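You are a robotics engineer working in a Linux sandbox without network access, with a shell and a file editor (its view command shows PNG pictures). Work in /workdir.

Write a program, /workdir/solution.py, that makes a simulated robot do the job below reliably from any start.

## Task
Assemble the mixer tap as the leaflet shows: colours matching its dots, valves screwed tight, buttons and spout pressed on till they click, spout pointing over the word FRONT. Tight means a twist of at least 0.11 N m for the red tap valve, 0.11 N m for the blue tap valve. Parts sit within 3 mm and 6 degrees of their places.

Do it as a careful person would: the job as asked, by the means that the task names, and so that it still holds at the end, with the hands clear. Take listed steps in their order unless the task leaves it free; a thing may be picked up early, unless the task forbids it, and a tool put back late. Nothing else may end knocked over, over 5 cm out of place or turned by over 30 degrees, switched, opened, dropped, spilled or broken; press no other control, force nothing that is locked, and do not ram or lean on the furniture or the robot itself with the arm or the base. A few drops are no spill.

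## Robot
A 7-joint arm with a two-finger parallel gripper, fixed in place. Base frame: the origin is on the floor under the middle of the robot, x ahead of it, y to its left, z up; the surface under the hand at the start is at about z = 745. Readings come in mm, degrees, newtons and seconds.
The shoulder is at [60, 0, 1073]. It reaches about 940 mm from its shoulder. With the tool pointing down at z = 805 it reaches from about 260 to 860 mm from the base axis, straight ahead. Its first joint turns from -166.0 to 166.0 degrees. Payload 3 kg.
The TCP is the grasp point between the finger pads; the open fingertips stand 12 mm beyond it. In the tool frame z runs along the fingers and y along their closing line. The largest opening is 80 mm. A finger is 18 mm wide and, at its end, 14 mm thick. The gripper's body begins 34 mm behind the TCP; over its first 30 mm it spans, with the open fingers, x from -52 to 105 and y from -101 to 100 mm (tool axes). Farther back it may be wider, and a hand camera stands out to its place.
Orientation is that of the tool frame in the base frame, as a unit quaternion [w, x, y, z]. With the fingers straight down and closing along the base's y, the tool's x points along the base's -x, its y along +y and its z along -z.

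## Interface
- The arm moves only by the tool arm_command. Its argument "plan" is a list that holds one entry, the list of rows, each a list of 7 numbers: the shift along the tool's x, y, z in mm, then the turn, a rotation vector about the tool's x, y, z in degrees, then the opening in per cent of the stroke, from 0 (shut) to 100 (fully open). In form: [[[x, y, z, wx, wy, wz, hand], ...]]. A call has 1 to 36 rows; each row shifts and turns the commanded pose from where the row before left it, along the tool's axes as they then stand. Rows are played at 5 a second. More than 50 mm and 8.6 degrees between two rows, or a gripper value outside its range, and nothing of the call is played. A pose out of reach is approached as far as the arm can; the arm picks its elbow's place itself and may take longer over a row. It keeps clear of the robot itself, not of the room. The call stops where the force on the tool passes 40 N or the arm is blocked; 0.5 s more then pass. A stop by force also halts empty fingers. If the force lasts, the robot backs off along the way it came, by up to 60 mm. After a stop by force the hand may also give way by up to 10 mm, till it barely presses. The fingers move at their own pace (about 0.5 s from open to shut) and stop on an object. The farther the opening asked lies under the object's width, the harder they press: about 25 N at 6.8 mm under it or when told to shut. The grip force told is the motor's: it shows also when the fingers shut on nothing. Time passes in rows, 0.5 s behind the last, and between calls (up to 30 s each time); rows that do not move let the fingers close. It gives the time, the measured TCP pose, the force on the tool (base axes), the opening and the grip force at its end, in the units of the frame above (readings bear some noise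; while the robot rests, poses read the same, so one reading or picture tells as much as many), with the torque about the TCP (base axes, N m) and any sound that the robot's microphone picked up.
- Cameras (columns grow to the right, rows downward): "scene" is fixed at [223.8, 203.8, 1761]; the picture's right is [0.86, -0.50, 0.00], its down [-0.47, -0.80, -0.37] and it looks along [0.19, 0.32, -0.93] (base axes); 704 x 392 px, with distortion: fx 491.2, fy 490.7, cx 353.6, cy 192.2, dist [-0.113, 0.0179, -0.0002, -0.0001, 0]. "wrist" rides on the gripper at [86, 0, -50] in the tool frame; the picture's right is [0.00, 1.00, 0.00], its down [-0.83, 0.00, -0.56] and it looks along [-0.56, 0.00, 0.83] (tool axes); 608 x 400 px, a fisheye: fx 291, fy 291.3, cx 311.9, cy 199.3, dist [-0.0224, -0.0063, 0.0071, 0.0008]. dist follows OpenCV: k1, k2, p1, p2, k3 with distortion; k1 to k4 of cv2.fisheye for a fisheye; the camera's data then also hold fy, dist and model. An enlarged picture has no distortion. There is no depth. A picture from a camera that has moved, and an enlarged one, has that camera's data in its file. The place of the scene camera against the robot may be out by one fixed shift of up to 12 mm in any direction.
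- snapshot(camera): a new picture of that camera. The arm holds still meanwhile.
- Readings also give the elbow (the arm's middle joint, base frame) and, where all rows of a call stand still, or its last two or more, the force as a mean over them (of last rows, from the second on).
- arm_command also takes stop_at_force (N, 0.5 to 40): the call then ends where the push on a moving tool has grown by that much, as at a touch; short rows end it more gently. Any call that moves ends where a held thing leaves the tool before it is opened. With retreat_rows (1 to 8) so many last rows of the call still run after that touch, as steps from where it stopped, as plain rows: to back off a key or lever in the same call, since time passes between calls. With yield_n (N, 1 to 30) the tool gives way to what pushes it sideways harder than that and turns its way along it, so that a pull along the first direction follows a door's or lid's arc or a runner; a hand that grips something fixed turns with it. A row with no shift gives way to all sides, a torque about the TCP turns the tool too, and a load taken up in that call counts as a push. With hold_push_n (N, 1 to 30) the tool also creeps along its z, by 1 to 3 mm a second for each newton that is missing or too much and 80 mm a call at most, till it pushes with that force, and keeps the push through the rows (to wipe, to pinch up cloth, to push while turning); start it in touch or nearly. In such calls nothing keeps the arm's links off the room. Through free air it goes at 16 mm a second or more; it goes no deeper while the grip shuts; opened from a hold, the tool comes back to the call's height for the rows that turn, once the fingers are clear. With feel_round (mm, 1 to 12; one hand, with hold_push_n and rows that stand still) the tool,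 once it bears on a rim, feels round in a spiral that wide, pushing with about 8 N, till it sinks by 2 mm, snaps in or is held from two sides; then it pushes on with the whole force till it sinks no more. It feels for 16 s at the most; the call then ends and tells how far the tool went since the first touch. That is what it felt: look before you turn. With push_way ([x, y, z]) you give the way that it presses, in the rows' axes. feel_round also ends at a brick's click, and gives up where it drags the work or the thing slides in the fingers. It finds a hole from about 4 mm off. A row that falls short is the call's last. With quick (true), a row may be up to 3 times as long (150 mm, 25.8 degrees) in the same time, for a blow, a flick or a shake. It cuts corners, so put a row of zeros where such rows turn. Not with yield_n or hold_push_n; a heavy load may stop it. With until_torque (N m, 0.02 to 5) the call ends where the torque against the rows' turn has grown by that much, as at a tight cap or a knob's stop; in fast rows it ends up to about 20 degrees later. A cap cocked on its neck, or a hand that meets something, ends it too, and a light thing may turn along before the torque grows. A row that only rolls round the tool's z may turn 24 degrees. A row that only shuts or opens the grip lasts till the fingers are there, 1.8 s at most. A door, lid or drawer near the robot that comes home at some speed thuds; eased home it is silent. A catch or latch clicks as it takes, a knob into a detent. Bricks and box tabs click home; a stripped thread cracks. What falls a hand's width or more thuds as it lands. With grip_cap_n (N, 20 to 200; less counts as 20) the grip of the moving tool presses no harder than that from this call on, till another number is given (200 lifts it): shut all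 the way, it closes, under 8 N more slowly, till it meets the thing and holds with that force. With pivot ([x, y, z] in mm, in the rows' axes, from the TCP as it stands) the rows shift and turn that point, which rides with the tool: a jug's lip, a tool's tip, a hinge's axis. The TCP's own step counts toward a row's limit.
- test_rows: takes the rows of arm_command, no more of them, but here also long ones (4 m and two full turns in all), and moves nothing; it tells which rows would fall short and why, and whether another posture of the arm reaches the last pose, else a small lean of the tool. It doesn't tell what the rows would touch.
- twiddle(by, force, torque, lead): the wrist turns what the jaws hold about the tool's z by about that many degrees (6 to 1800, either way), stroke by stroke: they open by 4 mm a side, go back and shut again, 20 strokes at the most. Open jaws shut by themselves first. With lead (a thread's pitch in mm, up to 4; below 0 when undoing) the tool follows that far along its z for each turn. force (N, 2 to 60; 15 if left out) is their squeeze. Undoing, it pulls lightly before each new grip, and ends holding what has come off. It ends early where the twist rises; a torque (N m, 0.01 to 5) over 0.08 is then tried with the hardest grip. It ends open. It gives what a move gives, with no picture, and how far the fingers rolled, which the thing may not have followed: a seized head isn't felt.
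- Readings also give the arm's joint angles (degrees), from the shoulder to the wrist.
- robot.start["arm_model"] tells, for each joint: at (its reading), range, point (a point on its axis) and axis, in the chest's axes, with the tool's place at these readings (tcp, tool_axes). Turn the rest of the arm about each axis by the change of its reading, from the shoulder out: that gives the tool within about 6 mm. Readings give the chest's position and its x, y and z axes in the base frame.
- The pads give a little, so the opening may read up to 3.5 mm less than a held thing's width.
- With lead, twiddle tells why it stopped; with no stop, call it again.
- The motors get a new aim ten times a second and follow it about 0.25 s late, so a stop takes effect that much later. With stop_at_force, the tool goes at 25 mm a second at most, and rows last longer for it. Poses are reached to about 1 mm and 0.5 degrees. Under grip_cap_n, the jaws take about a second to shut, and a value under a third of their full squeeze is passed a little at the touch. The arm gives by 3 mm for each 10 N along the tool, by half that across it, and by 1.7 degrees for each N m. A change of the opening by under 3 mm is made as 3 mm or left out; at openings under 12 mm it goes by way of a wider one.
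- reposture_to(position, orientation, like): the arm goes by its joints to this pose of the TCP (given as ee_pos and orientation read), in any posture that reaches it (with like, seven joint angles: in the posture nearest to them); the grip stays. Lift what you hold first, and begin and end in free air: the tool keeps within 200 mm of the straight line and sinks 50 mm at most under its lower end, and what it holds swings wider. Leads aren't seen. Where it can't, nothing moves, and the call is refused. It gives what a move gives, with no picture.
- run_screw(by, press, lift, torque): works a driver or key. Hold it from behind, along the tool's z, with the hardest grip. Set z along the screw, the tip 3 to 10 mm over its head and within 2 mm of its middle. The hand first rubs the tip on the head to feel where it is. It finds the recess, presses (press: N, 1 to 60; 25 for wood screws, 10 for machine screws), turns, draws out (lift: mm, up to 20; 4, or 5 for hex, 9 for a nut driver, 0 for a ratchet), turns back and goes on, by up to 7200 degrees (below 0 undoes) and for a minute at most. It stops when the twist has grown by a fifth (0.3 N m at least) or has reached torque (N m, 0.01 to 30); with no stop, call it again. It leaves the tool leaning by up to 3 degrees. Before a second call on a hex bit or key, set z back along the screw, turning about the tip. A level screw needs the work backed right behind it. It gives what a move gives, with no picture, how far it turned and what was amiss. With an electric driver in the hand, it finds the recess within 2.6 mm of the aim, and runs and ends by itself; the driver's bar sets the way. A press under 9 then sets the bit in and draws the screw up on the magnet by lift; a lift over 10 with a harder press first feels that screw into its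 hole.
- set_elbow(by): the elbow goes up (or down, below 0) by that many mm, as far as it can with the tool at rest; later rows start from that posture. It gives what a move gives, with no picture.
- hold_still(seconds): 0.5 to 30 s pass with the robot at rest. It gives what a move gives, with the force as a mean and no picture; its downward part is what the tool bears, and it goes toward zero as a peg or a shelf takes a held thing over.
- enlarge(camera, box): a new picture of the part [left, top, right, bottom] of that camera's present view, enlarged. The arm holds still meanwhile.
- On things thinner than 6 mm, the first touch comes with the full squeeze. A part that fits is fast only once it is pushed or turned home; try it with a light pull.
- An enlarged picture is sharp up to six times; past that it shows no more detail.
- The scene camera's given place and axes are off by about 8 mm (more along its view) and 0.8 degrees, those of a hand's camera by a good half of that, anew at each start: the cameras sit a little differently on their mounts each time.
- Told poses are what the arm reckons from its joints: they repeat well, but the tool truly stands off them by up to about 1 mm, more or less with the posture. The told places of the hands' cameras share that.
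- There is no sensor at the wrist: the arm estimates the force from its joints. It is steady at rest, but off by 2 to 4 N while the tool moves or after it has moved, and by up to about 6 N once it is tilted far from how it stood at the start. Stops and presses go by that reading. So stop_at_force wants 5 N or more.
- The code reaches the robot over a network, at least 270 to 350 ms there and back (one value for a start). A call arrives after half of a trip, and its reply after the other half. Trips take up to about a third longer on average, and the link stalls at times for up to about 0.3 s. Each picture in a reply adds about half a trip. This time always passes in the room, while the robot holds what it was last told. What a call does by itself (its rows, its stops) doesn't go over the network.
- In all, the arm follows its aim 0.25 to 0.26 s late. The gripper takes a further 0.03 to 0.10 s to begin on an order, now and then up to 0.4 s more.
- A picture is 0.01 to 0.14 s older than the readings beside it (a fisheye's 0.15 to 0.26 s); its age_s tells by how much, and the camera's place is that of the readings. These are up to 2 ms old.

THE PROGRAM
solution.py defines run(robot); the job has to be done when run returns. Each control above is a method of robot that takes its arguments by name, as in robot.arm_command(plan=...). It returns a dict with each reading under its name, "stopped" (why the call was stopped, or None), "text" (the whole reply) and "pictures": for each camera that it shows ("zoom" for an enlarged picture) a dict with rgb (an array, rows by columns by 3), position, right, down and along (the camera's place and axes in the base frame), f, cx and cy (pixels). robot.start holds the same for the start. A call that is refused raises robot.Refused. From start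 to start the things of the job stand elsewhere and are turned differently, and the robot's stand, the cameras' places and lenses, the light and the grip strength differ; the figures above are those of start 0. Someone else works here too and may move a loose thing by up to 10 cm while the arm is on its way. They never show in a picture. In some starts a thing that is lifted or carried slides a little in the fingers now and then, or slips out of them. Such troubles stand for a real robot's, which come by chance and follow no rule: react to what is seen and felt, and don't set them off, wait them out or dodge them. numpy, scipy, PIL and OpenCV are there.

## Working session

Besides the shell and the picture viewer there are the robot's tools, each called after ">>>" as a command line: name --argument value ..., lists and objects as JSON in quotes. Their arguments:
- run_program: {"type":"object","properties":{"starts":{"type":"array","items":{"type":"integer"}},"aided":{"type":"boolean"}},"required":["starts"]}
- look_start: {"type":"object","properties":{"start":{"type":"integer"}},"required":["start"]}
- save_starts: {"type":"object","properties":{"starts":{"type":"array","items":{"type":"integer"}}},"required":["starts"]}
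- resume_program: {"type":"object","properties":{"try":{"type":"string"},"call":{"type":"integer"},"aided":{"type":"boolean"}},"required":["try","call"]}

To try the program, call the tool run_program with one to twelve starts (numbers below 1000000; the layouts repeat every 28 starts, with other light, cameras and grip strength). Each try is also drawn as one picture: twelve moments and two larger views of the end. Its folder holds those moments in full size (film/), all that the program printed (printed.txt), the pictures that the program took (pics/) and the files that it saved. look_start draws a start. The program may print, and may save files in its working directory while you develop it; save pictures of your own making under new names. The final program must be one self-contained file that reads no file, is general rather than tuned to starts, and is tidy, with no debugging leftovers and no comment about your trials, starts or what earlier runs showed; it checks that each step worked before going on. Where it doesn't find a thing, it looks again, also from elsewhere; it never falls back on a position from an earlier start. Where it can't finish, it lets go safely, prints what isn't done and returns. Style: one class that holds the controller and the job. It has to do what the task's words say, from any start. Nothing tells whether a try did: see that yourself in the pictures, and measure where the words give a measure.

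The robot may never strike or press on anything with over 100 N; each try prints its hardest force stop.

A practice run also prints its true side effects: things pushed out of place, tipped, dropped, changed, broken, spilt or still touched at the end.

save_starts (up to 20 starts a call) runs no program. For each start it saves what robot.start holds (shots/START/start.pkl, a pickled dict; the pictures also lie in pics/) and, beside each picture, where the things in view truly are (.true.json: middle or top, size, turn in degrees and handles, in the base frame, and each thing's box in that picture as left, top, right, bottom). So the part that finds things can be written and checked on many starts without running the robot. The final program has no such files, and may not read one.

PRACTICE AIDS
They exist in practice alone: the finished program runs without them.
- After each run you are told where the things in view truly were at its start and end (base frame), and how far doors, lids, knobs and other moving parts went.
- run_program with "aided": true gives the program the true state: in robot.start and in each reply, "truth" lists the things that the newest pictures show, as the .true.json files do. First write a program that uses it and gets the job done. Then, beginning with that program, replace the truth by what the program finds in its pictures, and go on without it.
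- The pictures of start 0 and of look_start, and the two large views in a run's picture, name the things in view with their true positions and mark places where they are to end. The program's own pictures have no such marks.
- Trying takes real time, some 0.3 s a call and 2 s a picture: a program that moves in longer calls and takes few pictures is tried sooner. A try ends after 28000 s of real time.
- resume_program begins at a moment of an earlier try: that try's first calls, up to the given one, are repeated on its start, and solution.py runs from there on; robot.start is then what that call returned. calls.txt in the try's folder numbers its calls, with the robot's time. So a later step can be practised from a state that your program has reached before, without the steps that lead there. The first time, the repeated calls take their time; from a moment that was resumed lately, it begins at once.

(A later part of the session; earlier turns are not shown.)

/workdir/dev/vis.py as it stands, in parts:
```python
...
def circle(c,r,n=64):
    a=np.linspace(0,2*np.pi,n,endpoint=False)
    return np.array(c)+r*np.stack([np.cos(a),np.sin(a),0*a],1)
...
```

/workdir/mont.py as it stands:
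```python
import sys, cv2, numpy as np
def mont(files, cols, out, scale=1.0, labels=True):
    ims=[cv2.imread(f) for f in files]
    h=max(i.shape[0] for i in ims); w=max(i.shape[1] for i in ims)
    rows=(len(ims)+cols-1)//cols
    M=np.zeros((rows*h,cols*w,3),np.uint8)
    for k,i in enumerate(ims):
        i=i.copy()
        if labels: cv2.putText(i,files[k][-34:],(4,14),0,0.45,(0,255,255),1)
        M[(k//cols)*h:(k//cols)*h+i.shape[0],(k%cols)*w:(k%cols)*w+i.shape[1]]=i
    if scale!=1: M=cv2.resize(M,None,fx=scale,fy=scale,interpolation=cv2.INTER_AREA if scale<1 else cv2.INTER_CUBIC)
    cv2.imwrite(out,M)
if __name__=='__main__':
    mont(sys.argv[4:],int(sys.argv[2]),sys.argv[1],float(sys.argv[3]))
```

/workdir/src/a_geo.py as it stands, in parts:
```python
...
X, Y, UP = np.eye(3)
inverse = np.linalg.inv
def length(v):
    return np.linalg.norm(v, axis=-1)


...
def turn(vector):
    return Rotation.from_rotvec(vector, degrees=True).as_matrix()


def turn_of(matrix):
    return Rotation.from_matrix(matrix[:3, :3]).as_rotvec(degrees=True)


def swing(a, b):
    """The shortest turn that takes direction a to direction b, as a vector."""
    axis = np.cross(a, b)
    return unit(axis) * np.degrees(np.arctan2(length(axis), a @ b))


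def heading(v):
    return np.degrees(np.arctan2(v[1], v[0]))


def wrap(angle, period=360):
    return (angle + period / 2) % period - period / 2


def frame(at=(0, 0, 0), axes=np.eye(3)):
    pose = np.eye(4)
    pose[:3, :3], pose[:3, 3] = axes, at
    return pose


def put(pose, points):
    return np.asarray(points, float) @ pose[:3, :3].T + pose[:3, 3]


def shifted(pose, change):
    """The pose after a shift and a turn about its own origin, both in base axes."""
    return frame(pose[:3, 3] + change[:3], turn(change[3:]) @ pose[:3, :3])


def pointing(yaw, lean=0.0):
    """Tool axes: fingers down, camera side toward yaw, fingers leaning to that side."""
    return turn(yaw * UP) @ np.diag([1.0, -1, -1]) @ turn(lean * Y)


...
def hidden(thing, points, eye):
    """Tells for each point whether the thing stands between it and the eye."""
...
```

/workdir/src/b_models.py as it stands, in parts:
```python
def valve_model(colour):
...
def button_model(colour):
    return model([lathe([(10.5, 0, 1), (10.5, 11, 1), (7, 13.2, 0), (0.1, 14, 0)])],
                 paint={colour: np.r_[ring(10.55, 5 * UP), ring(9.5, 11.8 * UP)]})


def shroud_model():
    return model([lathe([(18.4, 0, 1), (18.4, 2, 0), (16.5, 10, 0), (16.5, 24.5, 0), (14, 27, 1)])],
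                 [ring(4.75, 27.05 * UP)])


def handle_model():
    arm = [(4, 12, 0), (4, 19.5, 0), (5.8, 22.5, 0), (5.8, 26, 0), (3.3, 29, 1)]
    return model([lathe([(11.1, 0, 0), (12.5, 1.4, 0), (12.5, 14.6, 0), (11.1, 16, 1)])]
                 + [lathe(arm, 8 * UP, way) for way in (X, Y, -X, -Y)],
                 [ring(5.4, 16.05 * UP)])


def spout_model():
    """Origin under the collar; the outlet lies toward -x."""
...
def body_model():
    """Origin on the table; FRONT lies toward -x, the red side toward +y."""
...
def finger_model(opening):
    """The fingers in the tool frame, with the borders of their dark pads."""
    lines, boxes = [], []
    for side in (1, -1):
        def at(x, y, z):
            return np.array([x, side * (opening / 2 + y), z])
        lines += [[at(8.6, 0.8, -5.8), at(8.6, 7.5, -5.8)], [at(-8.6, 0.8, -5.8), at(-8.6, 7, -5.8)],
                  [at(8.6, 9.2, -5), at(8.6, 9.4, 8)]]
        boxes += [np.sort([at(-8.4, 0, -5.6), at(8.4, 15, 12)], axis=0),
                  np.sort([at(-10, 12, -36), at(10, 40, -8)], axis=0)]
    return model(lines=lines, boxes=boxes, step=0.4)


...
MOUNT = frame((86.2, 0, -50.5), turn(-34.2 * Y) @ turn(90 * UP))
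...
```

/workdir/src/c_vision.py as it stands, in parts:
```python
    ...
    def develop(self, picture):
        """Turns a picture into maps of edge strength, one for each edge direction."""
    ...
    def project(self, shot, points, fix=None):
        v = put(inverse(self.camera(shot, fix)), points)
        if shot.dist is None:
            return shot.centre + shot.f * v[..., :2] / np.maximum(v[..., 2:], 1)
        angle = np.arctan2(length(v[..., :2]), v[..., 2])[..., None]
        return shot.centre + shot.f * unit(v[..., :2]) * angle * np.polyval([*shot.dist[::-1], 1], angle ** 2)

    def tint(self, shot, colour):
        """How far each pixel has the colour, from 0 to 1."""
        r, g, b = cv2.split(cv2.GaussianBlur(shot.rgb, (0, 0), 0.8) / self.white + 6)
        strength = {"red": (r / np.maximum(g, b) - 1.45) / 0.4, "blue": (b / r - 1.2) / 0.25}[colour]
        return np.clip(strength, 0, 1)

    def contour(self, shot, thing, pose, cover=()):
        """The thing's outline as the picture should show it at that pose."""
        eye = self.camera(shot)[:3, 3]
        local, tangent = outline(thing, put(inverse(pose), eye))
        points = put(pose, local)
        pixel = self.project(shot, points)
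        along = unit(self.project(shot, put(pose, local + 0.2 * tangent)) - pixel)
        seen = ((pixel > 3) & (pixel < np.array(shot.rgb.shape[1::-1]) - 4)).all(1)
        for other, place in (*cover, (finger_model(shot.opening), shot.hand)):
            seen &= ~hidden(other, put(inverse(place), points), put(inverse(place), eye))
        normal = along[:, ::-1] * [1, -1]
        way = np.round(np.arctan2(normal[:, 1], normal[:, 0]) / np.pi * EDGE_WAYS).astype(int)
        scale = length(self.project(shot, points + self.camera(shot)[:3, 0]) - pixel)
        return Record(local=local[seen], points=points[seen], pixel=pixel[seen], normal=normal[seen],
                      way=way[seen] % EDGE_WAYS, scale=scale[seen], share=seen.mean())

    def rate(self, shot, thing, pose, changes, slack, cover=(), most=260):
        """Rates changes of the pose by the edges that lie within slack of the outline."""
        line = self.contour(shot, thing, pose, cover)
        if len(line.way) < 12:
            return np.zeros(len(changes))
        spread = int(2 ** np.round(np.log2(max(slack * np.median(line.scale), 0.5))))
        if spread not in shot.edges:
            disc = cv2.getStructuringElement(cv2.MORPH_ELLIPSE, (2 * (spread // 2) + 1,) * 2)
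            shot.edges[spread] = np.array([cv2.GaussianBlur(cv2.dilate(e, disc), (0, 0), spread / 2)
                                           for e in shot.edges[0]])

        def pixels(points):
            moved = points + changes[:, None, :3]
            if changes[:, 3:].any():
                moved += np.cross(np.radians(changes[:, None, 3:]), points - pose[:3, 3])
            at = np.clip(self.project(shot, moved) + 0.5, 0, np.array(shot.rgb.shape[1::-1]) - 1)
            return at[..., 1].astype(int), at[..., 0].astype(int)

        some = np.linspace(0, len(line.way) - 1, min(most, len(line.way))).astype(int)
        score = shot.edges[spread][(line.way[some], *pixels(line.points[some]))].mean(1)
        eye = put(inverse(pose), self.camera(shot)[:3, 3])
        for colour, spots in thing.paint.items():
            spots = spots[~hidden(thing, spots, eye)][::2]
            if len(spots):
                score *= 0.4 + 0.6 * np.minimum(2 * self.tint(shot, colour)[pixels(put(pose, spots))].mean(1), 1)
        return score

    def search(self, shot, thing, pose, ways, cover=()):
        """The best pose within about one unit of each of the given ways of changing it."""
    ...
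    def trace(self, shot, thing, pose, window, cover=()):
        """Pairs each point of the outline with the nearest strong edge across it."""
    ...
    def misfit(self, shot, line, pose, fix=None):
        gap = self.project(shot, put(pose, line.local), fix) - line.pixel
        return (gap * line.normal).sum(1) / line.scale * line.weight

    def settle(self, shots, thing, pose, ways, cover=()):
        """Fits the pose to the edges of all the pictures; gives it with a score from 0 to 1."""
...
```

```bash
cd /workdir/src; python3 - <<'EOF'
import re
s=open('c_vision.py').read()
s=s.replace('''        strength = {"red": (r / np.maximum(g, b) - 1.45) / 0.4, "blue": (b / r - 1.2) / 0.25}[colour]
''','''        strength = {"red": (r / np.maximum(g, b) - 1.45) / 0.4, "blue": (b / r - 1.15) / 0.25,
                    "wood": np.minimum(r / b - 1.25, g / b - 1.1) / 0.1}[colour]
''')
s=s.replace('''            spots = spots[~hidden(thing, spots, eye)][::2]
''','''            spots = spots[~hidden(thing, spots, eye) & self.in_view(shot, put(pose, spots))][::2]
''')
s=s.replace('''        seen = ((pixel > 3) & (pixel < np.array(shot.rgb.shape[1::-1]) - 4)).all(1)
''','''        seen = self.in_view(shot, points)
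''')
s=s.replace('''    def tint(self''','''    def in_view(self, shot, points):
        pixel = self.project(shot, points)
        return ((pixel > 3) & (pixel < np.array(shot.rgb.shape[1::-1]) - 4)).all(-1)

    def tint(self''')
s+='''    def patches(self, shot, colour, height, least, most):
        """Middles of the patches of a colour, taken to lie at that height, with an area in range."""
        step = 2
        grid = np.stack(np.meshgrid(np.arange(-400, 1100, step), np.arange(-1100, 1100, step), height), -1)[:, :, 0]
        pixel = self.project(shot, grid).astype(np.float32)
        mask = cv2.remap(self.tint(shot, colour), pixel, None, cv2.INTER_LINEAR) > 0.5
        _, _, stats, middles = cv2.connectedComponentsWithStats(mask.astype(np.uint8))
        return [grid[0, 0] + [*(step * middle), 0] for middle, area in zip(middles[1:], stats[1:, 4] * step ** 2)
                if least < area < most]

    def scan(self, shot, thing, stance, middle, span, period=0):
        """Finds things in a given stance round a point; gives (pose, score) pairs, the best first."""
        size = length(thing.edges[:, :3]).max()
        step = max(2.5, size / 40)
        yaws = np.arange(0, max(period, 1), min(15, np.degrees(2 * step / size)))
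        tiles = max(1, round(span / max(40, size / 2)))
        across = np.arange(-span / tiles, span / tiles, step)
        changes = np.array([[x, y, 0, 0, 0, 0] for x in across for y in across])
        rough = []
        for i, j in np.ndindex(tiles, tiles):
            tile = middle + span * ((2 * np.array([i, j, 0]) + 1) / tiles - 1) * [1, 1, 0]
            for yaw in yaws:
                pose = frame(tile, turn(yaw * UP)) @ stance
                score = self.rate(shot, thing, pose, changes, 0.7 * step, most=70, whole=True)
                rough.append((score.max(), shifted(pose, changes[score.argmax()])))
        ways = ways_of(2 * step, 2 * step, 0, 0, 0, period and min(20, np.degrees(3 * step / size)))
        tried, found = [], []
        for _, pose in sorted(rough, key=lambda pair: -pair[0]):
            if len(tried) < 6 and all(length(pose[:3, 3] - p[:3, 3]) > 2 * step
                                      or length(turn_of(inverse(p) @ pose)) > 30 for p in tried):
                tried.append(pose)
                found.append(self.settle([shot], thing, self.search(shot, thing, pose, ways), ways))
        return sorted(found, key=lambda pair: -pair[1])

'''
s=s.replace("def rate(self, shot, thing, pose, changes, slack, cover=(), most=260):","def rate(self, shot, thing, pose, changes, slack, cover=(), most=260, whole=False):")
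s=s.replace("if len(line.way) < 12:","if len(line.way) < 12 or whole and line.share < 0.4:")
open('c_vision.py','w').write(s)
g=open('a_geo.py').read()
g=g.replace('''def pointing(''','''def ways_of(*sizes, axes=np.eye(3)):
    """Ways of changing a pose: shifts along and turns about the axes, of these sizes."""
    return np.array([np.kron(np.eye(2), axes[:3, :3])[:, k] * size for k, size in enumerate(sizes) if size])


def pointing(''')
open('a_geo.py','w').write(g)
m=open('b_models.py').read()
m=m.replace("[at(8.6, 9.2, -5), at(8.6, 9.4, 8)]","[at(8.6, 9.4, -5), at(8.6, 9.6, 8)]")
m+='''SHOULDER = np.array([60, 0, 1073])
TABLE, BOARD = 745, 26
BODY = body_model()
HAND_BOXES = np.array([[(-21, -102, -112), (21, 102, -34)], [(-53, -17, -88), (-30, 17, -48)],
                       [(72, -13, -75), (106, 13, -36)], [(-44, -44, -260), (44, 44, -108)]], float)


def part(name, thing, side, seat, rest, grip, width, entry, period=0):
    """A part: its seat on the body, its height in the holder, where it is gripped and how wide
    it is there, how far above its seat it first meets the tap, and its symmetry of turning."""
    return Record(name=name, kind=name.split()[-1], model=thing, side=side,
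                  seat=np.array([0, side * 90, seat]), rest=rest, grip=np.array(grip, float),
                  width=width, entry=entry, period=period, pose=None, done=False)


def parts():
    """The parts in the leaflet's order."""
    sides = (("red", 1), ("blue", -1))
    return ([part(f"{c} valve", valve_model(c), s, 62, 26, (0, 0, 20.5), 18.4, 18, 60) for c, s in sides]
            + [part(f"{c} side shroud", shroud_model(), s, 62, 26, (0, 0, 23), 33.1, 52) for c, s in sides]
            + [part(f"{c} side handle", handle_model(), s, 89, 28, (0, 0, 13), 57.3, 25, 90) for c, s in sides]
            + [part(f"{c} button", button_model(c), s, 106, 26, (0, 0, 13.5), 20.2, 10) for c, s in sides]
            + [part("spout", spout_model(), 0, 70, 26, (-54, 0, 101), 21.4, 18, 360)])


class Trouble(Exception):
    """A step did not work out."""


class MixerTapJob:
    def __init__(self, robot):
        self.robot = robot
        self.chance = np.random.default_rng(1)
        self.camera_fix = np.zeros(6)
        self.white = np.ones(3, np.float32)
        self.reading = robot.start
        self.lens = self.develop(robot.start["pictures"]["wrist"])
        self.tool = self.measured()
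        self.jaws = 80.0
        self.snapped = False
        self.body = None
        self.boards = []
        self.pulled = 0.0
        self.held = None
        self.parts = parts()
'''
open('b_models.py','w').write(m)
EOF
cat > d_motion.py <<'EOF'
    # ---------------------------------------------------------------- moving

    def measured(self):
        axes = Rotation.from_quat(np.roll(self.reading["orientation"], -1)).as_matrix()
        return frame(self.reading["ee_pos"], axes)

    def note(self, reply):
        self.reading = reply
        self.snapped |= any(word in line for line in reply["text"].splitlines()
                            if line.startswith("heard") for word in ("snap", "click"))
        return reply["stopped"]

    def play(self, poses, **options):
        """Takes the tool through the poses; gives the reason if it was stopped."""
        for first in range(0, len(poses), 36):
            chain = [self.tool, *poses[first:first + 36]]
            steps = [inverse(a) @ b for a, b in zip(chain, chain[1:])]
            rows = [[*map(float, np.r_[s[:3, 3], turn_of(s)]), float(self.jaws / 0.8)] for s in steps]
            stopped = self.note(self.robot.arm_command(plan=[rows], **options))
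            if "out of reach" in self.reading["text"]:
                stopped = stopped or "out of reach"
            if stopped:
                self.tool = self.measured()
                return stopped
            self.tool = chain[-1]
        return None

    @staticmethod
    def bearing(point):
        return heading(point - SHOULDER)

    def path(self, start, goal, pace=45.0):
        """Poses that ease from start to goal and keep the last joint within its range."""
        def split(pose):
            tilt = swing(-UP, pose[:3, 2])
            yaw = heading(turn(-tilt) @ pose[:3, 0])
            return np.r_[pose[:3, 3], tilt, wrap(yaw - self.bearing(pose[:3, 3]) - 225) + self.bearing(pose[:3, 3]) + 225]

        a, b = split(start), split(goal)
        rows = max(length(b[:3] - a[:3]) / pace, (length(b[3:6] - a[3:6]) + abs(b[6] - a[6])) / 8.2)
        weights = np.ones(int(rows) + 1) if rows < 1.5 else np.r_[0.3, 0.7, np.ones(int(rows) - 1), 0.7, 0.3]
        states = a + (b - a) * np.cumsum(weights / weights.sum())[:, None]
        return [frame(s[:3], turn(s[3:6]) @ pointing(s[6])) for s in states]

    def move(self, *goals, pace=45.0, **options):
        poses = []
        for goal in goals:
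            poses += poses[-1:] + self.path(poses[-1] if poses else self.tool, goal, pace)
        return self.play(poses, **options)

    def nudge(self, shift, **options):
        return self.move(shifted(self.tool, np.r_[shift, 0, 0, 0]), **options)

    def travel(self, goal, level=190):
        """Goes to the goal by way of a level above everything that stands on the table."""
        def raised(pose):
            return shifted(pose, np.r_[max(0, TABLE + level - pose[2, 3]) * UP, 0, 0, 0])

        corners = [c for c in (raised(self.tool), raised(goal)) if min(
            np.abs(c - self.tool).max(), np.abs(c - goal).max()) > 1e-6]
        stopped = self.move(*corners, goal)
        if stopped:
            raise Trouble(f"the arm was stopped on its way: {stopped}")

    def set_jaws(self, opening):
        self.jaws = float(np.clip(opening, 0, 80))
        self.play([self.tool])
        return self.reading["opening"]

    def rest_force(self):
        self.note(self.robot.hold_still(seconds=0.5))
        return np.array(self.reading.get("mean force", self.reading["force"]))

    def reachable(self, pose):
        """Whether the wrist stays within the arm's length and the last joint within its range."""
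        arm = pose[:3, 3] - 207 * pose[:3, 2] - SHOULDER
        along = arm @ pose[:3, 2]
        yaw = heading(turn(swing(pose[:3, 2], -UP)) @ pose[:3, 0])
        return (np.hypot(along, np.sqrt(arm @ arm - along ** 2) - 88) < 708
                and abs(wrap(yaw - self.bearing(pose[:3, 3]) - 45)) > 11)

    def picture(self):
        return self.develop(self.robot.snapshot(camera="wrist")["pictures"]["wrist"])

    def close_up(self, point, span):
        """An enlarged picture of all that lies within span of the point."""
        self.lens.told = self.tool @ MOUNT
        middle = self.project(self.lens, point)
        half = self.lens.f * np.arctan2(span, length(point - self.lens.told[:3, 3]))
        size = np.array(self.lens.rgb.shape[1::-1])
        half = min(half, size[1] / 2)
        middle = np.clip(middle, half, size - half)
        box = [int(v) for v in (*(middle - half), *(middle + half))]
        return self.develop(self.robot.enlarge(camera="wrist", box=box)["pictures"]["zoom"])

    def look_down(self, point, height, span):
        """An enlarged picture from about that height above the point."""
        for lean in range(28, 60, 4):
            axes = pointing(self.bearing(point), lean)
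            goal = frame(point + height * UP - axes @ MOUNT[:3, 3], axes)
            if self.reachable(goal):
                self.travel(goal)
                return self.close_up(point, span)
        raise Trouble("a place to look at is out of reach")

EOF
cat > e_job.py <<'EOF'
    # ---------------------------------------------------------------- finding

    def overview(self, bearing):
        """A wide picture of the table in that direction."""
        at = SHOULDER + turn(bearing * UP) @ [490, 0, 15]
        self.travel(frame(at, pointing(bearing + 180)))
        return self.picture()

    def find_body(self):
        """Looks round for the red and the blue dot with the socket columns beside them."""
        first = np.clip(self.bearing(self.tool[:3, 3]), -50, 50)
        for bearing in sorted(first + np.arange(-105, 106, 35), key=lambda b: abs(b - first) + abs(b) / 4):
            if abs(bearing) > 90:
                continue
            shot = self.overview(bearing)
            typical = np.median(shot.rgb[60:260, 150:450], axis=(0, 1))
            self.white = typical / typical.mean()
            found = []
            reds, blues = (self.patches(shot, c, TABLE + 12, 60, 700) for c in ("red", "blue"))
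            for red in reds:
                for blue in blues:
                    if abs(length(red - blue) - 180) < 15:
                        axes = turn((heading(red - blue) - 90) * UP)
                        pose = frame((red + blue) / 2 + axes @ [41, 0, -12], axes)
                        ways = ways_of(8, 8, 8, 0, 0, 3)
                        found.append(self.settle([shot], BODY, self.search(shot, BODY, pose, ways), ways))
            self.log("body", [(p[:3, 3], s) for p, s in found])
            for pose, score in sorted(found, key=lambda pair: -pair[1])[:2]:
                pose[2, 3] = TABLE
                if score > 0.2 and self.calibrate(pose):
                    return
        raise Trouble("the tap body was not found")

    def calibrate(self, body):
        """Measures the body and the camera's true place from several sides; False if it is not there."""
        ahead, pairs = heading(body[:3, 0]), []
        self.set_jaws(70)
        for side, yaw, back, height in ((1, 180, 30, 190), (1, 270, 0, 80), (1, 0, 0, 70),
                                        (0, 0, 54, 130), (-1, 0, 40, 190), (-1, 0, 0, 70)):
            top = put(body, [0, side * 90, 62])
            axes = pointing(ahead + yaw)
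            self.travel(frame(top + height * UP - back * axes[:, 0], axes), level=0)
            if not pairs:
                shot = self.close_up(self.tool[:3, 3], 56)
                fingers = finger_model(shot.opening)
                pose = self.search(shot, fingers, shot.hand, ways_of(11, 11, 11))
                pose, score = self.settle([shot], fingers, pose, ways_of(1, 1, 1))
                self.log("fingers", score, self.show(shot, fingers, pose))
                self.camera_fix[:3] += (shot.hand - pose)[:3, 3] @ shot.told[:3, :3]
                pairs.append([shot, fingers, shot.hand])
            shot = self.close_up(top - 18 * UP, 62 if side else 115)
            span = 14 if len(pairs) == 1 else 6
            pose = self.search(shot, BODY, body, ways_of(span, span, 3, 0, 0, 1.5))
            pose, score = self.settle([shot], BODY, pose, ways_of(1, 1, 1, 0, 0, 0.3))
            self.log("view", pose[:3, 3], score, self.show(shot, BODY, pose))
            if score > 0.3:
                pairs.append([shot, BODY, pose])
                body = frame([*pose[:2, 3], TABLE], body[:3, :3])
            elif len(pairs) == 1:
                return False
        if len(pairs) < 5:
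            return False
        for window in (0.8, 0.8, 0.5, 0.4):
            lines = [self.trace(shot, thing, pose, window) for shot, thing, pose in pairs]

            def poses(x):
                moved = shifted(body, np.r_[x[6:9], 0, 0, x[9]])
                return [moved if thing is BODY else pose for _, thing, pose in pairs]

            def misfits(x):
                return np.concatenate([self.misfit(pair[0], line, pose, x[:6])
                                       for pair, line, pose in zip(pairs, lines, poses(x))] + [0.02 * x])

            fit = least_squares(misfits, np.r_[self.camera_fix, 0, 0, 0, 0], loss="soft_l1", f_scale=0.3)
            self.camera_fix = fit.x[:6]
            for pair, pose in zip(pairs, poses(fit.x)):
                pair[2] = pose
            body = pairs[-1][2]
        self.body = body
        self.log("calibrated", self.camera_fix, body[:3, 3], heading(body[:3, 0]), fit.fun.std())
        return True

    def find_boards(self):
        shot = self.overview(self.bearing(self.body[:3, 3]))
        level = self.body[2, 3] + BOARD
        spots = [p for c in ("red", "blue") for p in self.patches(shot, c, level + 10, 40, 900)]
        self.boards = [Record(at=p, coloured=sum(length(p - s) < 110 for s in spots))
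                       for p in self.patches(shot, "wood", level, 12000, 55000) if length(p - SHOULDER) < 1050]
        self.log("boards", self.boards)

    def find(self, part):
        """Finds the part on one of the holders; gives its pose and the picture."""
        for again in (False, True):
            if again or not self.boards:
                self.find_boards()
            sign = 1 if part.kind in ("handle", "spout") else -1
            for board in sorted(self.boards, key=lambda b: sign * b.coloured)[:3]:
                shot = self.look_down(board.at, 265, 150)
                stance = frame((part.rest - BOARD) * UP - part.grip * [1, 0, 0])
                found = self.scan(shot, part.model, stance, board.at, 120, part.period)
                self.log("scan", part.name, [(p[:3, 3], round(s, 2)) for p, s in found],
                         self.show(shot, part.model, found[0][0]))
                found = [pose for pose, score in found if score > max(0.36, 0.75 * found[0][1])]
                if found:
                    return min(found, key=lambda pose: length(pose[:3, 3] - SHOULDER)), shot
        raise Trouble(f"the {part.name} was not found")

    # ---------------------------------------------------------------- taking

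    def grasp_for(self, part, pose):
        """The most upright tool pose within reach that grips the part; None if there is none."""
        at, own = put(pose, part.grip), heading(pose[:3, 0])
        outward = self.bearing(at)
        wish = {"valve": outward - 70, "handle": heading(self.body[:3, 0]) - 90}.get(part.kind, outward)
        yaw = wish + wrap(own - wish, part.period) if part.period else wish
        for lean in range(0, 46 if part.kind in ("shroud", "button") else 1, 3):
            tool = frame(at + min(lean / 12, 3) * UP, pointing(yaw, lean))
            if self.reachable(tool) and self.reachable(shifted(tool, np.r_[120 * UP, 0, 0, 0])):
                return tool
        return None

    def grip(self, part, pose, shot):
        """Closes on the part after a second look from close by; False if it was not there."""
        tool = self.grasp_for(part, pose)
        self.jaws = min(part.width + 20, 78)
        self.travel(shifted(tool, np.r_[48 * UP, 0, 0, 0]))
        near = self.close_up(tool[:3, 3] - 8 * UP, 90 if part.kind == "spout" else 45)
        spin = part.period and (1 if part.kind == "spout" else 4)
        again, score = self.settle([near], part.model, self.search(
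            near, part.model, pose, ways_of(4, 4, 0, 0, 0, spin)), ways_of(1, 1, 0, 0, 0, spin))
        self.log("near", again[:3, 3] - pose[:3, 3], score, self.show(near, part.model, again))
        if score < 0.3 or length(again[:3, 3] - pose[:3, 3]) > 3:
            return False
        halfway = (again[:3, 3] - pose[:3, 3]) @ tool[:3, 0] * 1.1 * UP
        pose, score = self.settle([shot, near], part.model, shifted(pose, np.r_[halfway, 0, 0, 0]),
                                  ways_of(1, 1, 1, 0, 0, spin))
        self.log("both", pose[:3, 3], heading(pose[:3, 0]), score)
        tool = self.grasp_for(part, pose)
        if tool is None:
            return False
        goal = frame(self.tool[:3, 3] + tool[:3, 3] - near.hand[:3, 3], tool[:3, :3])
        if self.move(shifted(goal, np.r_[36 * UP, 0, 0, 0]), goal, pace=8, stop_at_force=14):
            self.nudge(40 * UP)
            return False
        width = self.set_jaws(0)
        self.log("width", width)
        if abs(width - part.width) > 3.2:
            self.set_jaws(part.width + 20)
            self.nudge(48 * UP)
            return False
        self.held = inverse(tool) @ pose
        return True

    def pull_holder(self, distance):
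        """Draws the spout's holder nearer, by the spout."""
        spout = self.parts[-1]
        handy = Record(**{**vars(spout), "grip": np.array([-95.0, 0, 101])})
        for _ in range(3):
            pose, shot = self.find(spout)
            if self.grasp_for(handy, pose) is not None and self.grip(handy, pose, shot):
                self.slide_holder(distance)
                self.set_jaws(spout.width + 20)
                self.held = None
                return
        raise Trouble("the holder could not be drawn nearer")

    def slide_holder(self, distance):
        before = self.tool[:3, 3]
        self.nudge(-distance * self.body[:3, 0], pace=8)
        shift = self.tool[:3, 3] - before
        self.pulled -= shift @ self.body[:3, 0]
        board = min(self.boards, key=lambda b: length(b.at - before))
        board.at = board.at + shift

    def take(self, part):
        for _ in range(5):
            pose, shot = self.find(part)
            if self.grasp_for(part, pose) is None:
                for distance in range(15, 200, 5):
                    nearer = shifted(pose, np.r_[(8 - distance) * self.body[:3, 0], 0, 0, 0])
                    if part.kind in ("handle", "spout") and self.grasp_for(part, nearer) is not None:
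                        self.pull_holder(distance)
                        break
                else:
                    raise Trouble(f"the {part.name} is out of reach")
            elif self.grip(part, pose, shot):
                if part.kind == "spout" and self.pulled > 0:
                    self.slide_holder(-max([d for d in np.linspace(0, self.pulled, 20) if self.reachable(
                        shifted(self.tool, np.r_[d * self.body[:3, 0] + 30 * UP, 0, 0, 0]))], default=0))
                if self.nudge(26 * UP, pace=7):
                    raise Trouble(f"the {part.name} did not come free")
                return
        raise Trouble(f"the {part.name} could not be gripped")

    # ---------------------------------------------------------------- fitting

    def seat_of(self, part):
        return self.body @ frame(part.seat)

    def carry_pose(self, part, height):
        """The tool pose that holds the part upright, that high above its seat."""
        up = self.held[:3, 2]
        axes = turn(swing(pointing(0) @ up, UP)) @ pointing(0)
        if length(swing(up, -UP)) < 1.5:
            axes = pointing(0)
        yaw = heading(self.body[:3, 0])
        if part.kind in ("handle", "spout"):
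            yaw -= wrap(heading(axes @ self.held[:3, 0]), part.period)
        axes = turn(yaw * UP) @ axes
        return frame(self.seat_of(part)[:3, 3] + height * UP - axes @ self.held[:3, 3], axes)

    def check_hold(self, part):
        """Measures where the part sits in the fingers; gives the picture."""
        spout = part.kind == "spout"
        shot = self.close_up(put(self.tool @ self.held, (-15, 0, 25) if spout else part.grip - 18 * UP), 60 if spout else 48)
        expected = shot.hand @ self.held
        spin = 2 if part.period else 0
        best = None
        for wide in (1, 3):
            ways = ways_of(2 * wide, 1, 2.5 * wide, 2 * wide, 4 * wide, spin, axes=shot.hand)
            if spout:
                lever = put(expected, part.grip) - expected[:3, 3]
                ways[:, 3:] /= 2
                ways[:, :3] += np.cross(lever, np.radians(ways[:, 3:]))
            fit = self.settle([shot], part.model, self.search(shot, part.model, expected, ways), ways)
            best = fit if best is None or fit[1] > best[1] else best
            if best[1] > 0.5:
                break
        pose, score = best
        self.log("held", (inverse(shot.hand) @ pose)[:3, 3], "was", self.held[:3, 3],
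                 turn_of(inverse(expected) @ pose), score, self.show(shot, part.model, pose))
        if score > 0.25:
            self.held = inverse(shot.hand) @ pose
        return shot

    def line_up(self, part):
        """Brings the part just above its seat."""
        hover = part.entry + 9
        self.travel(self.carry_pose(part, hover + 8), level=260 if part.kind == "spout" else 190)
        for _ in range(3):
            if abs(self.reading["opening"] - part.width) > 4:
                raise Trouble(f"the {part.name} has left the fingers")
            shot = self.check_hold(part)
            goal = self.carry_pose(part, hover + 8)
            if length(turn_of(inverse(self.tool) @ goal)) < 2:
                break
            self.move(goal)
        seat = self.seat_of(part)
        if part.side:
            below = [(p.model, p.pose) for p in self.parts if p.done and p.side == part.side]
            cover = [(part.model, shot.hand @ self.held), *below]
            thing, pose = below[-1] if below else (BODY, self.body)
            seen, score = self.settle([shot], thing, pose, ways_of(1, 1), cover)
            self.log("target", seen[:3, 3] - pose[:3, 3], score, self.show(shot, thing, seen))
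        now = shot.hand @ self.held
        tip = put(now, -min(part.entry, 18) * UP if part.kind in ("valve", "spout") else 0 * UP)
        shift = np.r_[seat[:2, 3] - tip[:2], seat[2, 3] + hover - now[2, 3]]
        self.log("shift", shift)
        self.nudge(shift)
        return hover

    def lower(self, part, height, goal):
        """Lowers the held part toward a height above its seat; gives the height it got to."""
        floor = self.tool[2, 3] - height
        for _ in range(3):
            rest = self.tool[2, 3] - floor - goal
            stopped = self.nudge(-rest * UP, pace=2.5, stop_at_force=11)
            self.log("lower", self.reading["ee_pos"][2] - floor, self.reading["force"], stopped)
            if not stopped or self.reading["ee_pos"][2] - floor < goal + 2:
                break
        return self.reading["ee_pos"][2] - floor

    def press_home(self, part, height):
        """Presses on until the part snaps in."""
        unloaded = self.rest_force()[2]
        for _ in range(16):
            if self.snapped or self.reading["force"][2] - unloaded > 30:
                break
            self.nudge(-2 * UP)
            self.log("press", self.reading["ee_pos"], self.reading["force"], self.snapped)
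        self.nudge((self.measured() - self.tool)[2, 3] * UP)
        return self.snapped

    def screw_tight(self):
        for _ in range(3):
            stopped = self.note(self.robot.twiddle(by=1500, force=20, torque=0.25, lead=2))
            self.tool, self.jaws = self.measured(), self.reading["opening"]
            self.log("twiddle", stopped, self.reading["ee_pos"], self.reading["text"][-300:])
            if stopped and "twist" in stopped:
                return True
        return False

    def let_go(self, part):
        self.set_jaws(part.width + 18)
        self.held = None
        self.nudge(50 * UP)

    def check_seat(self, part, pose):
        """Looks whether the part sits in its place."""
        shot = self.close_up(put(pose, part.grip / 2), 100 if part.kind == "spout" else 42)
        below = [(p.model, p.pose) for p in self.parts if p.done and p.side == part.side]
        ways = ways_of(0.7, 0.7, 8, 0, 0, {"valve": 30, "handle": 8, "spout": 4}.get(part.kind, 0))
        seen, score = self.settle([shot], part.model, self.search(shot, part.model, pose, ways, below), ways, below)
        self.log("seat", seen[:3, 3] - pose[:3, 3], turn_of(inverse(pose) @ seen), score, self.show(shot, part.model, seen))
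        part.pose = seen
        return score > 0.25 and length(seen[:3, 3] - pose[:3, 3]) < 2.5

    def fit(self, part):
        self.take(part)
        height = self.line_up(part)
        self.snapped = False
        goal = {"valve": 5, "button": 1}.get(part.kind, 0)
        height = self.lower(part, height, goal)
        if height > (9 if part.kind == "button" else goal + 3):
            raise Trouble(f"the {part.name} does not go on")
        if part.kind == "valve":
            worked = self.screw_tight()
        else:
            worked = part.kind in ("shroud", "handle") or self.press_home(part, height)
        self.let_go(part)
        part.done = self.check_seat(part, self.seat_of(part)) and worked
        self.log("DONE" if part.done else "FAILED", part.name)
        part.done = True

    def run(self):
        try:
            self.find_body()
            for part in self.parts:
                self.fit(part)
        except (Trouble, self.robot.Refused) as trouble:
            print("Stopped:", trouble)
            self.picture()
            self.robot.snapshot(camera="scene")
        self.nudge(40 * UP)
        left = [part.name for part in self.parts if not part.done]
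        print("Not done: " + ", ".join(left) if left else "The tap is assembled.")

EOF
cat > y_debug.py <<'EOF'
    def log(self, *words):
        np.set_printoptions(precision=2, suppress=True, linewidth=400)
        print("%6.1f" % self.reading["t"], *[round(float(w), 2) if isinstance(w, (float, np.floating)) else w for w in words], flush=True)

    def show(self, shot, thing, pose):
        import pickle
        self.count = getattr(self, "count", 0) + 1
        im = shot.rgb[..., ::-1].astype(np.uint8).copy()
        for q in self.contour(shot, thing, pose).pixel:
            cv2.circle(im, tuple(int(round(16 * x)) for x in q), 12, (0, 255, 0), -1, cv2.LINE_AA, 4)
        cv2.imwrite("v%03d.jpg" % self.count, im)
        d = {k: v for k, v in vars(shot).items() if k != "edges"}
        d["rgb"] = cv2.imencode(".png", shot.rgb.astype(np.uint8))[1]
        pickle.dump(dict(shot=d, pose=pose, fix=self.camera_fix, white=self.white, body=self.body), open("v%03d.pkl" % self.count, "wb"))
        return "v%03d" % self.count

EOF
cat > z_run.py <<'EOF'

def run(robot):
    MixerTapJob(robot).run()
EOF
cat > /workdir/mk.sh <<'EOF'
#!/bin/bash
cd /workdir/src; cat a_geo.py b_models.py c_vision.py d_motion.py e_job.py y_debug.py ${1:-z_run}.py > /workdir/solution.py; python3 -m pyflakes /workdir/solution.py 2>/dev/null; python3 -c "import ast;ast.parse(open('/workdir/solution.py').read())"
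EOF
cd /workdir; ./mk.sh; cat > src/t.py <<'EOF'
import json,glob,time,pickle,sys,os
H=os.path.dirname(os.path.abspath(__file__))+'/'
exec(''.join(open(H+f+'.py').read() for f in 'a_geo b_models c_vision d_motion e_job y_debug'.split()))
np.set_printoptions(precision=2,suppress=True,linewidth=170)
class Rb: start=pickle.load(open(H+'../shots/12/start.pkl','rb'))
v=MixerTapJob(Rb); R=H+'../runs/'
PT={p.name:p for p in v.parts}
def load(path,op=80):
    P=json.load(open(path+'.json')); P['rgb']=cv2.imread(path+'.png')[...,::-1].copy(); v.reading={'opening':op,'t':0}
    return v.develop(P)
def lv(run,n):
    d=pickle.load(open(glob.glob(R+'%03d_*'%run)[0]+'/v%03d.pkl'%n,'rb')); s=d['shot']; T=s['told']
    v.reading={'opening':s['opening'],'t':0}; v.camera_fix=d['fix']; v.white=d['white']; v.body=d['body']
    return v.develop(dict(rgb=cv2.imdecode(s['rgb'],1),position=T[:3,3],right=T[:3,0],down=T[:3,1],along=T[:3,2],f=s['f'],cx=s['centre'][0],cy=s['centre'][1],dist=s['dist'])),d['pose']
def draw(shot,items,k=1):
    im=np.zeros((608,608,3),np.uint8); a=shot.rgb[:608,:608,::-1]; im[:a.shape[0],:a.shape[1]]=a
    im=cv2.resize(im,None,fx=k,fy=k,interpolation=cv2.INTER_CUBIC)
    for th,pose in items:
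        for q in v.contour(shot,th,pose).pixel: cv2.circle(im,tuple(int(round(16*((x+.5)*k-.5))) for x in q),14,(0,255,0),-1,cv2.LINE_AA,4)
    return im
def sheet(ims,cols,out='/workdir/pics/m1.png',k=1):
    ims=list(ims); ims+=[ims[0]*0]*(-len(ims)%cols)
    M=np.vstack([np.hstack(ims[i:i+cols]) for i in range(0,len(ims),cols)])
    cv2.imwrite(out,cv2.resize(M,None,fx=k,fy=k,interpolation=cv2.INTER_AREA))
EOF
python3 mont.py pics/m1.png 6 .5 $(ls runs/007_start12/pics/*zoom.png | tail -n +28) runs/005_start7/pics/*zoom.png runs/006_start12/pics/*zoom.png
```

```text
(no output)
```

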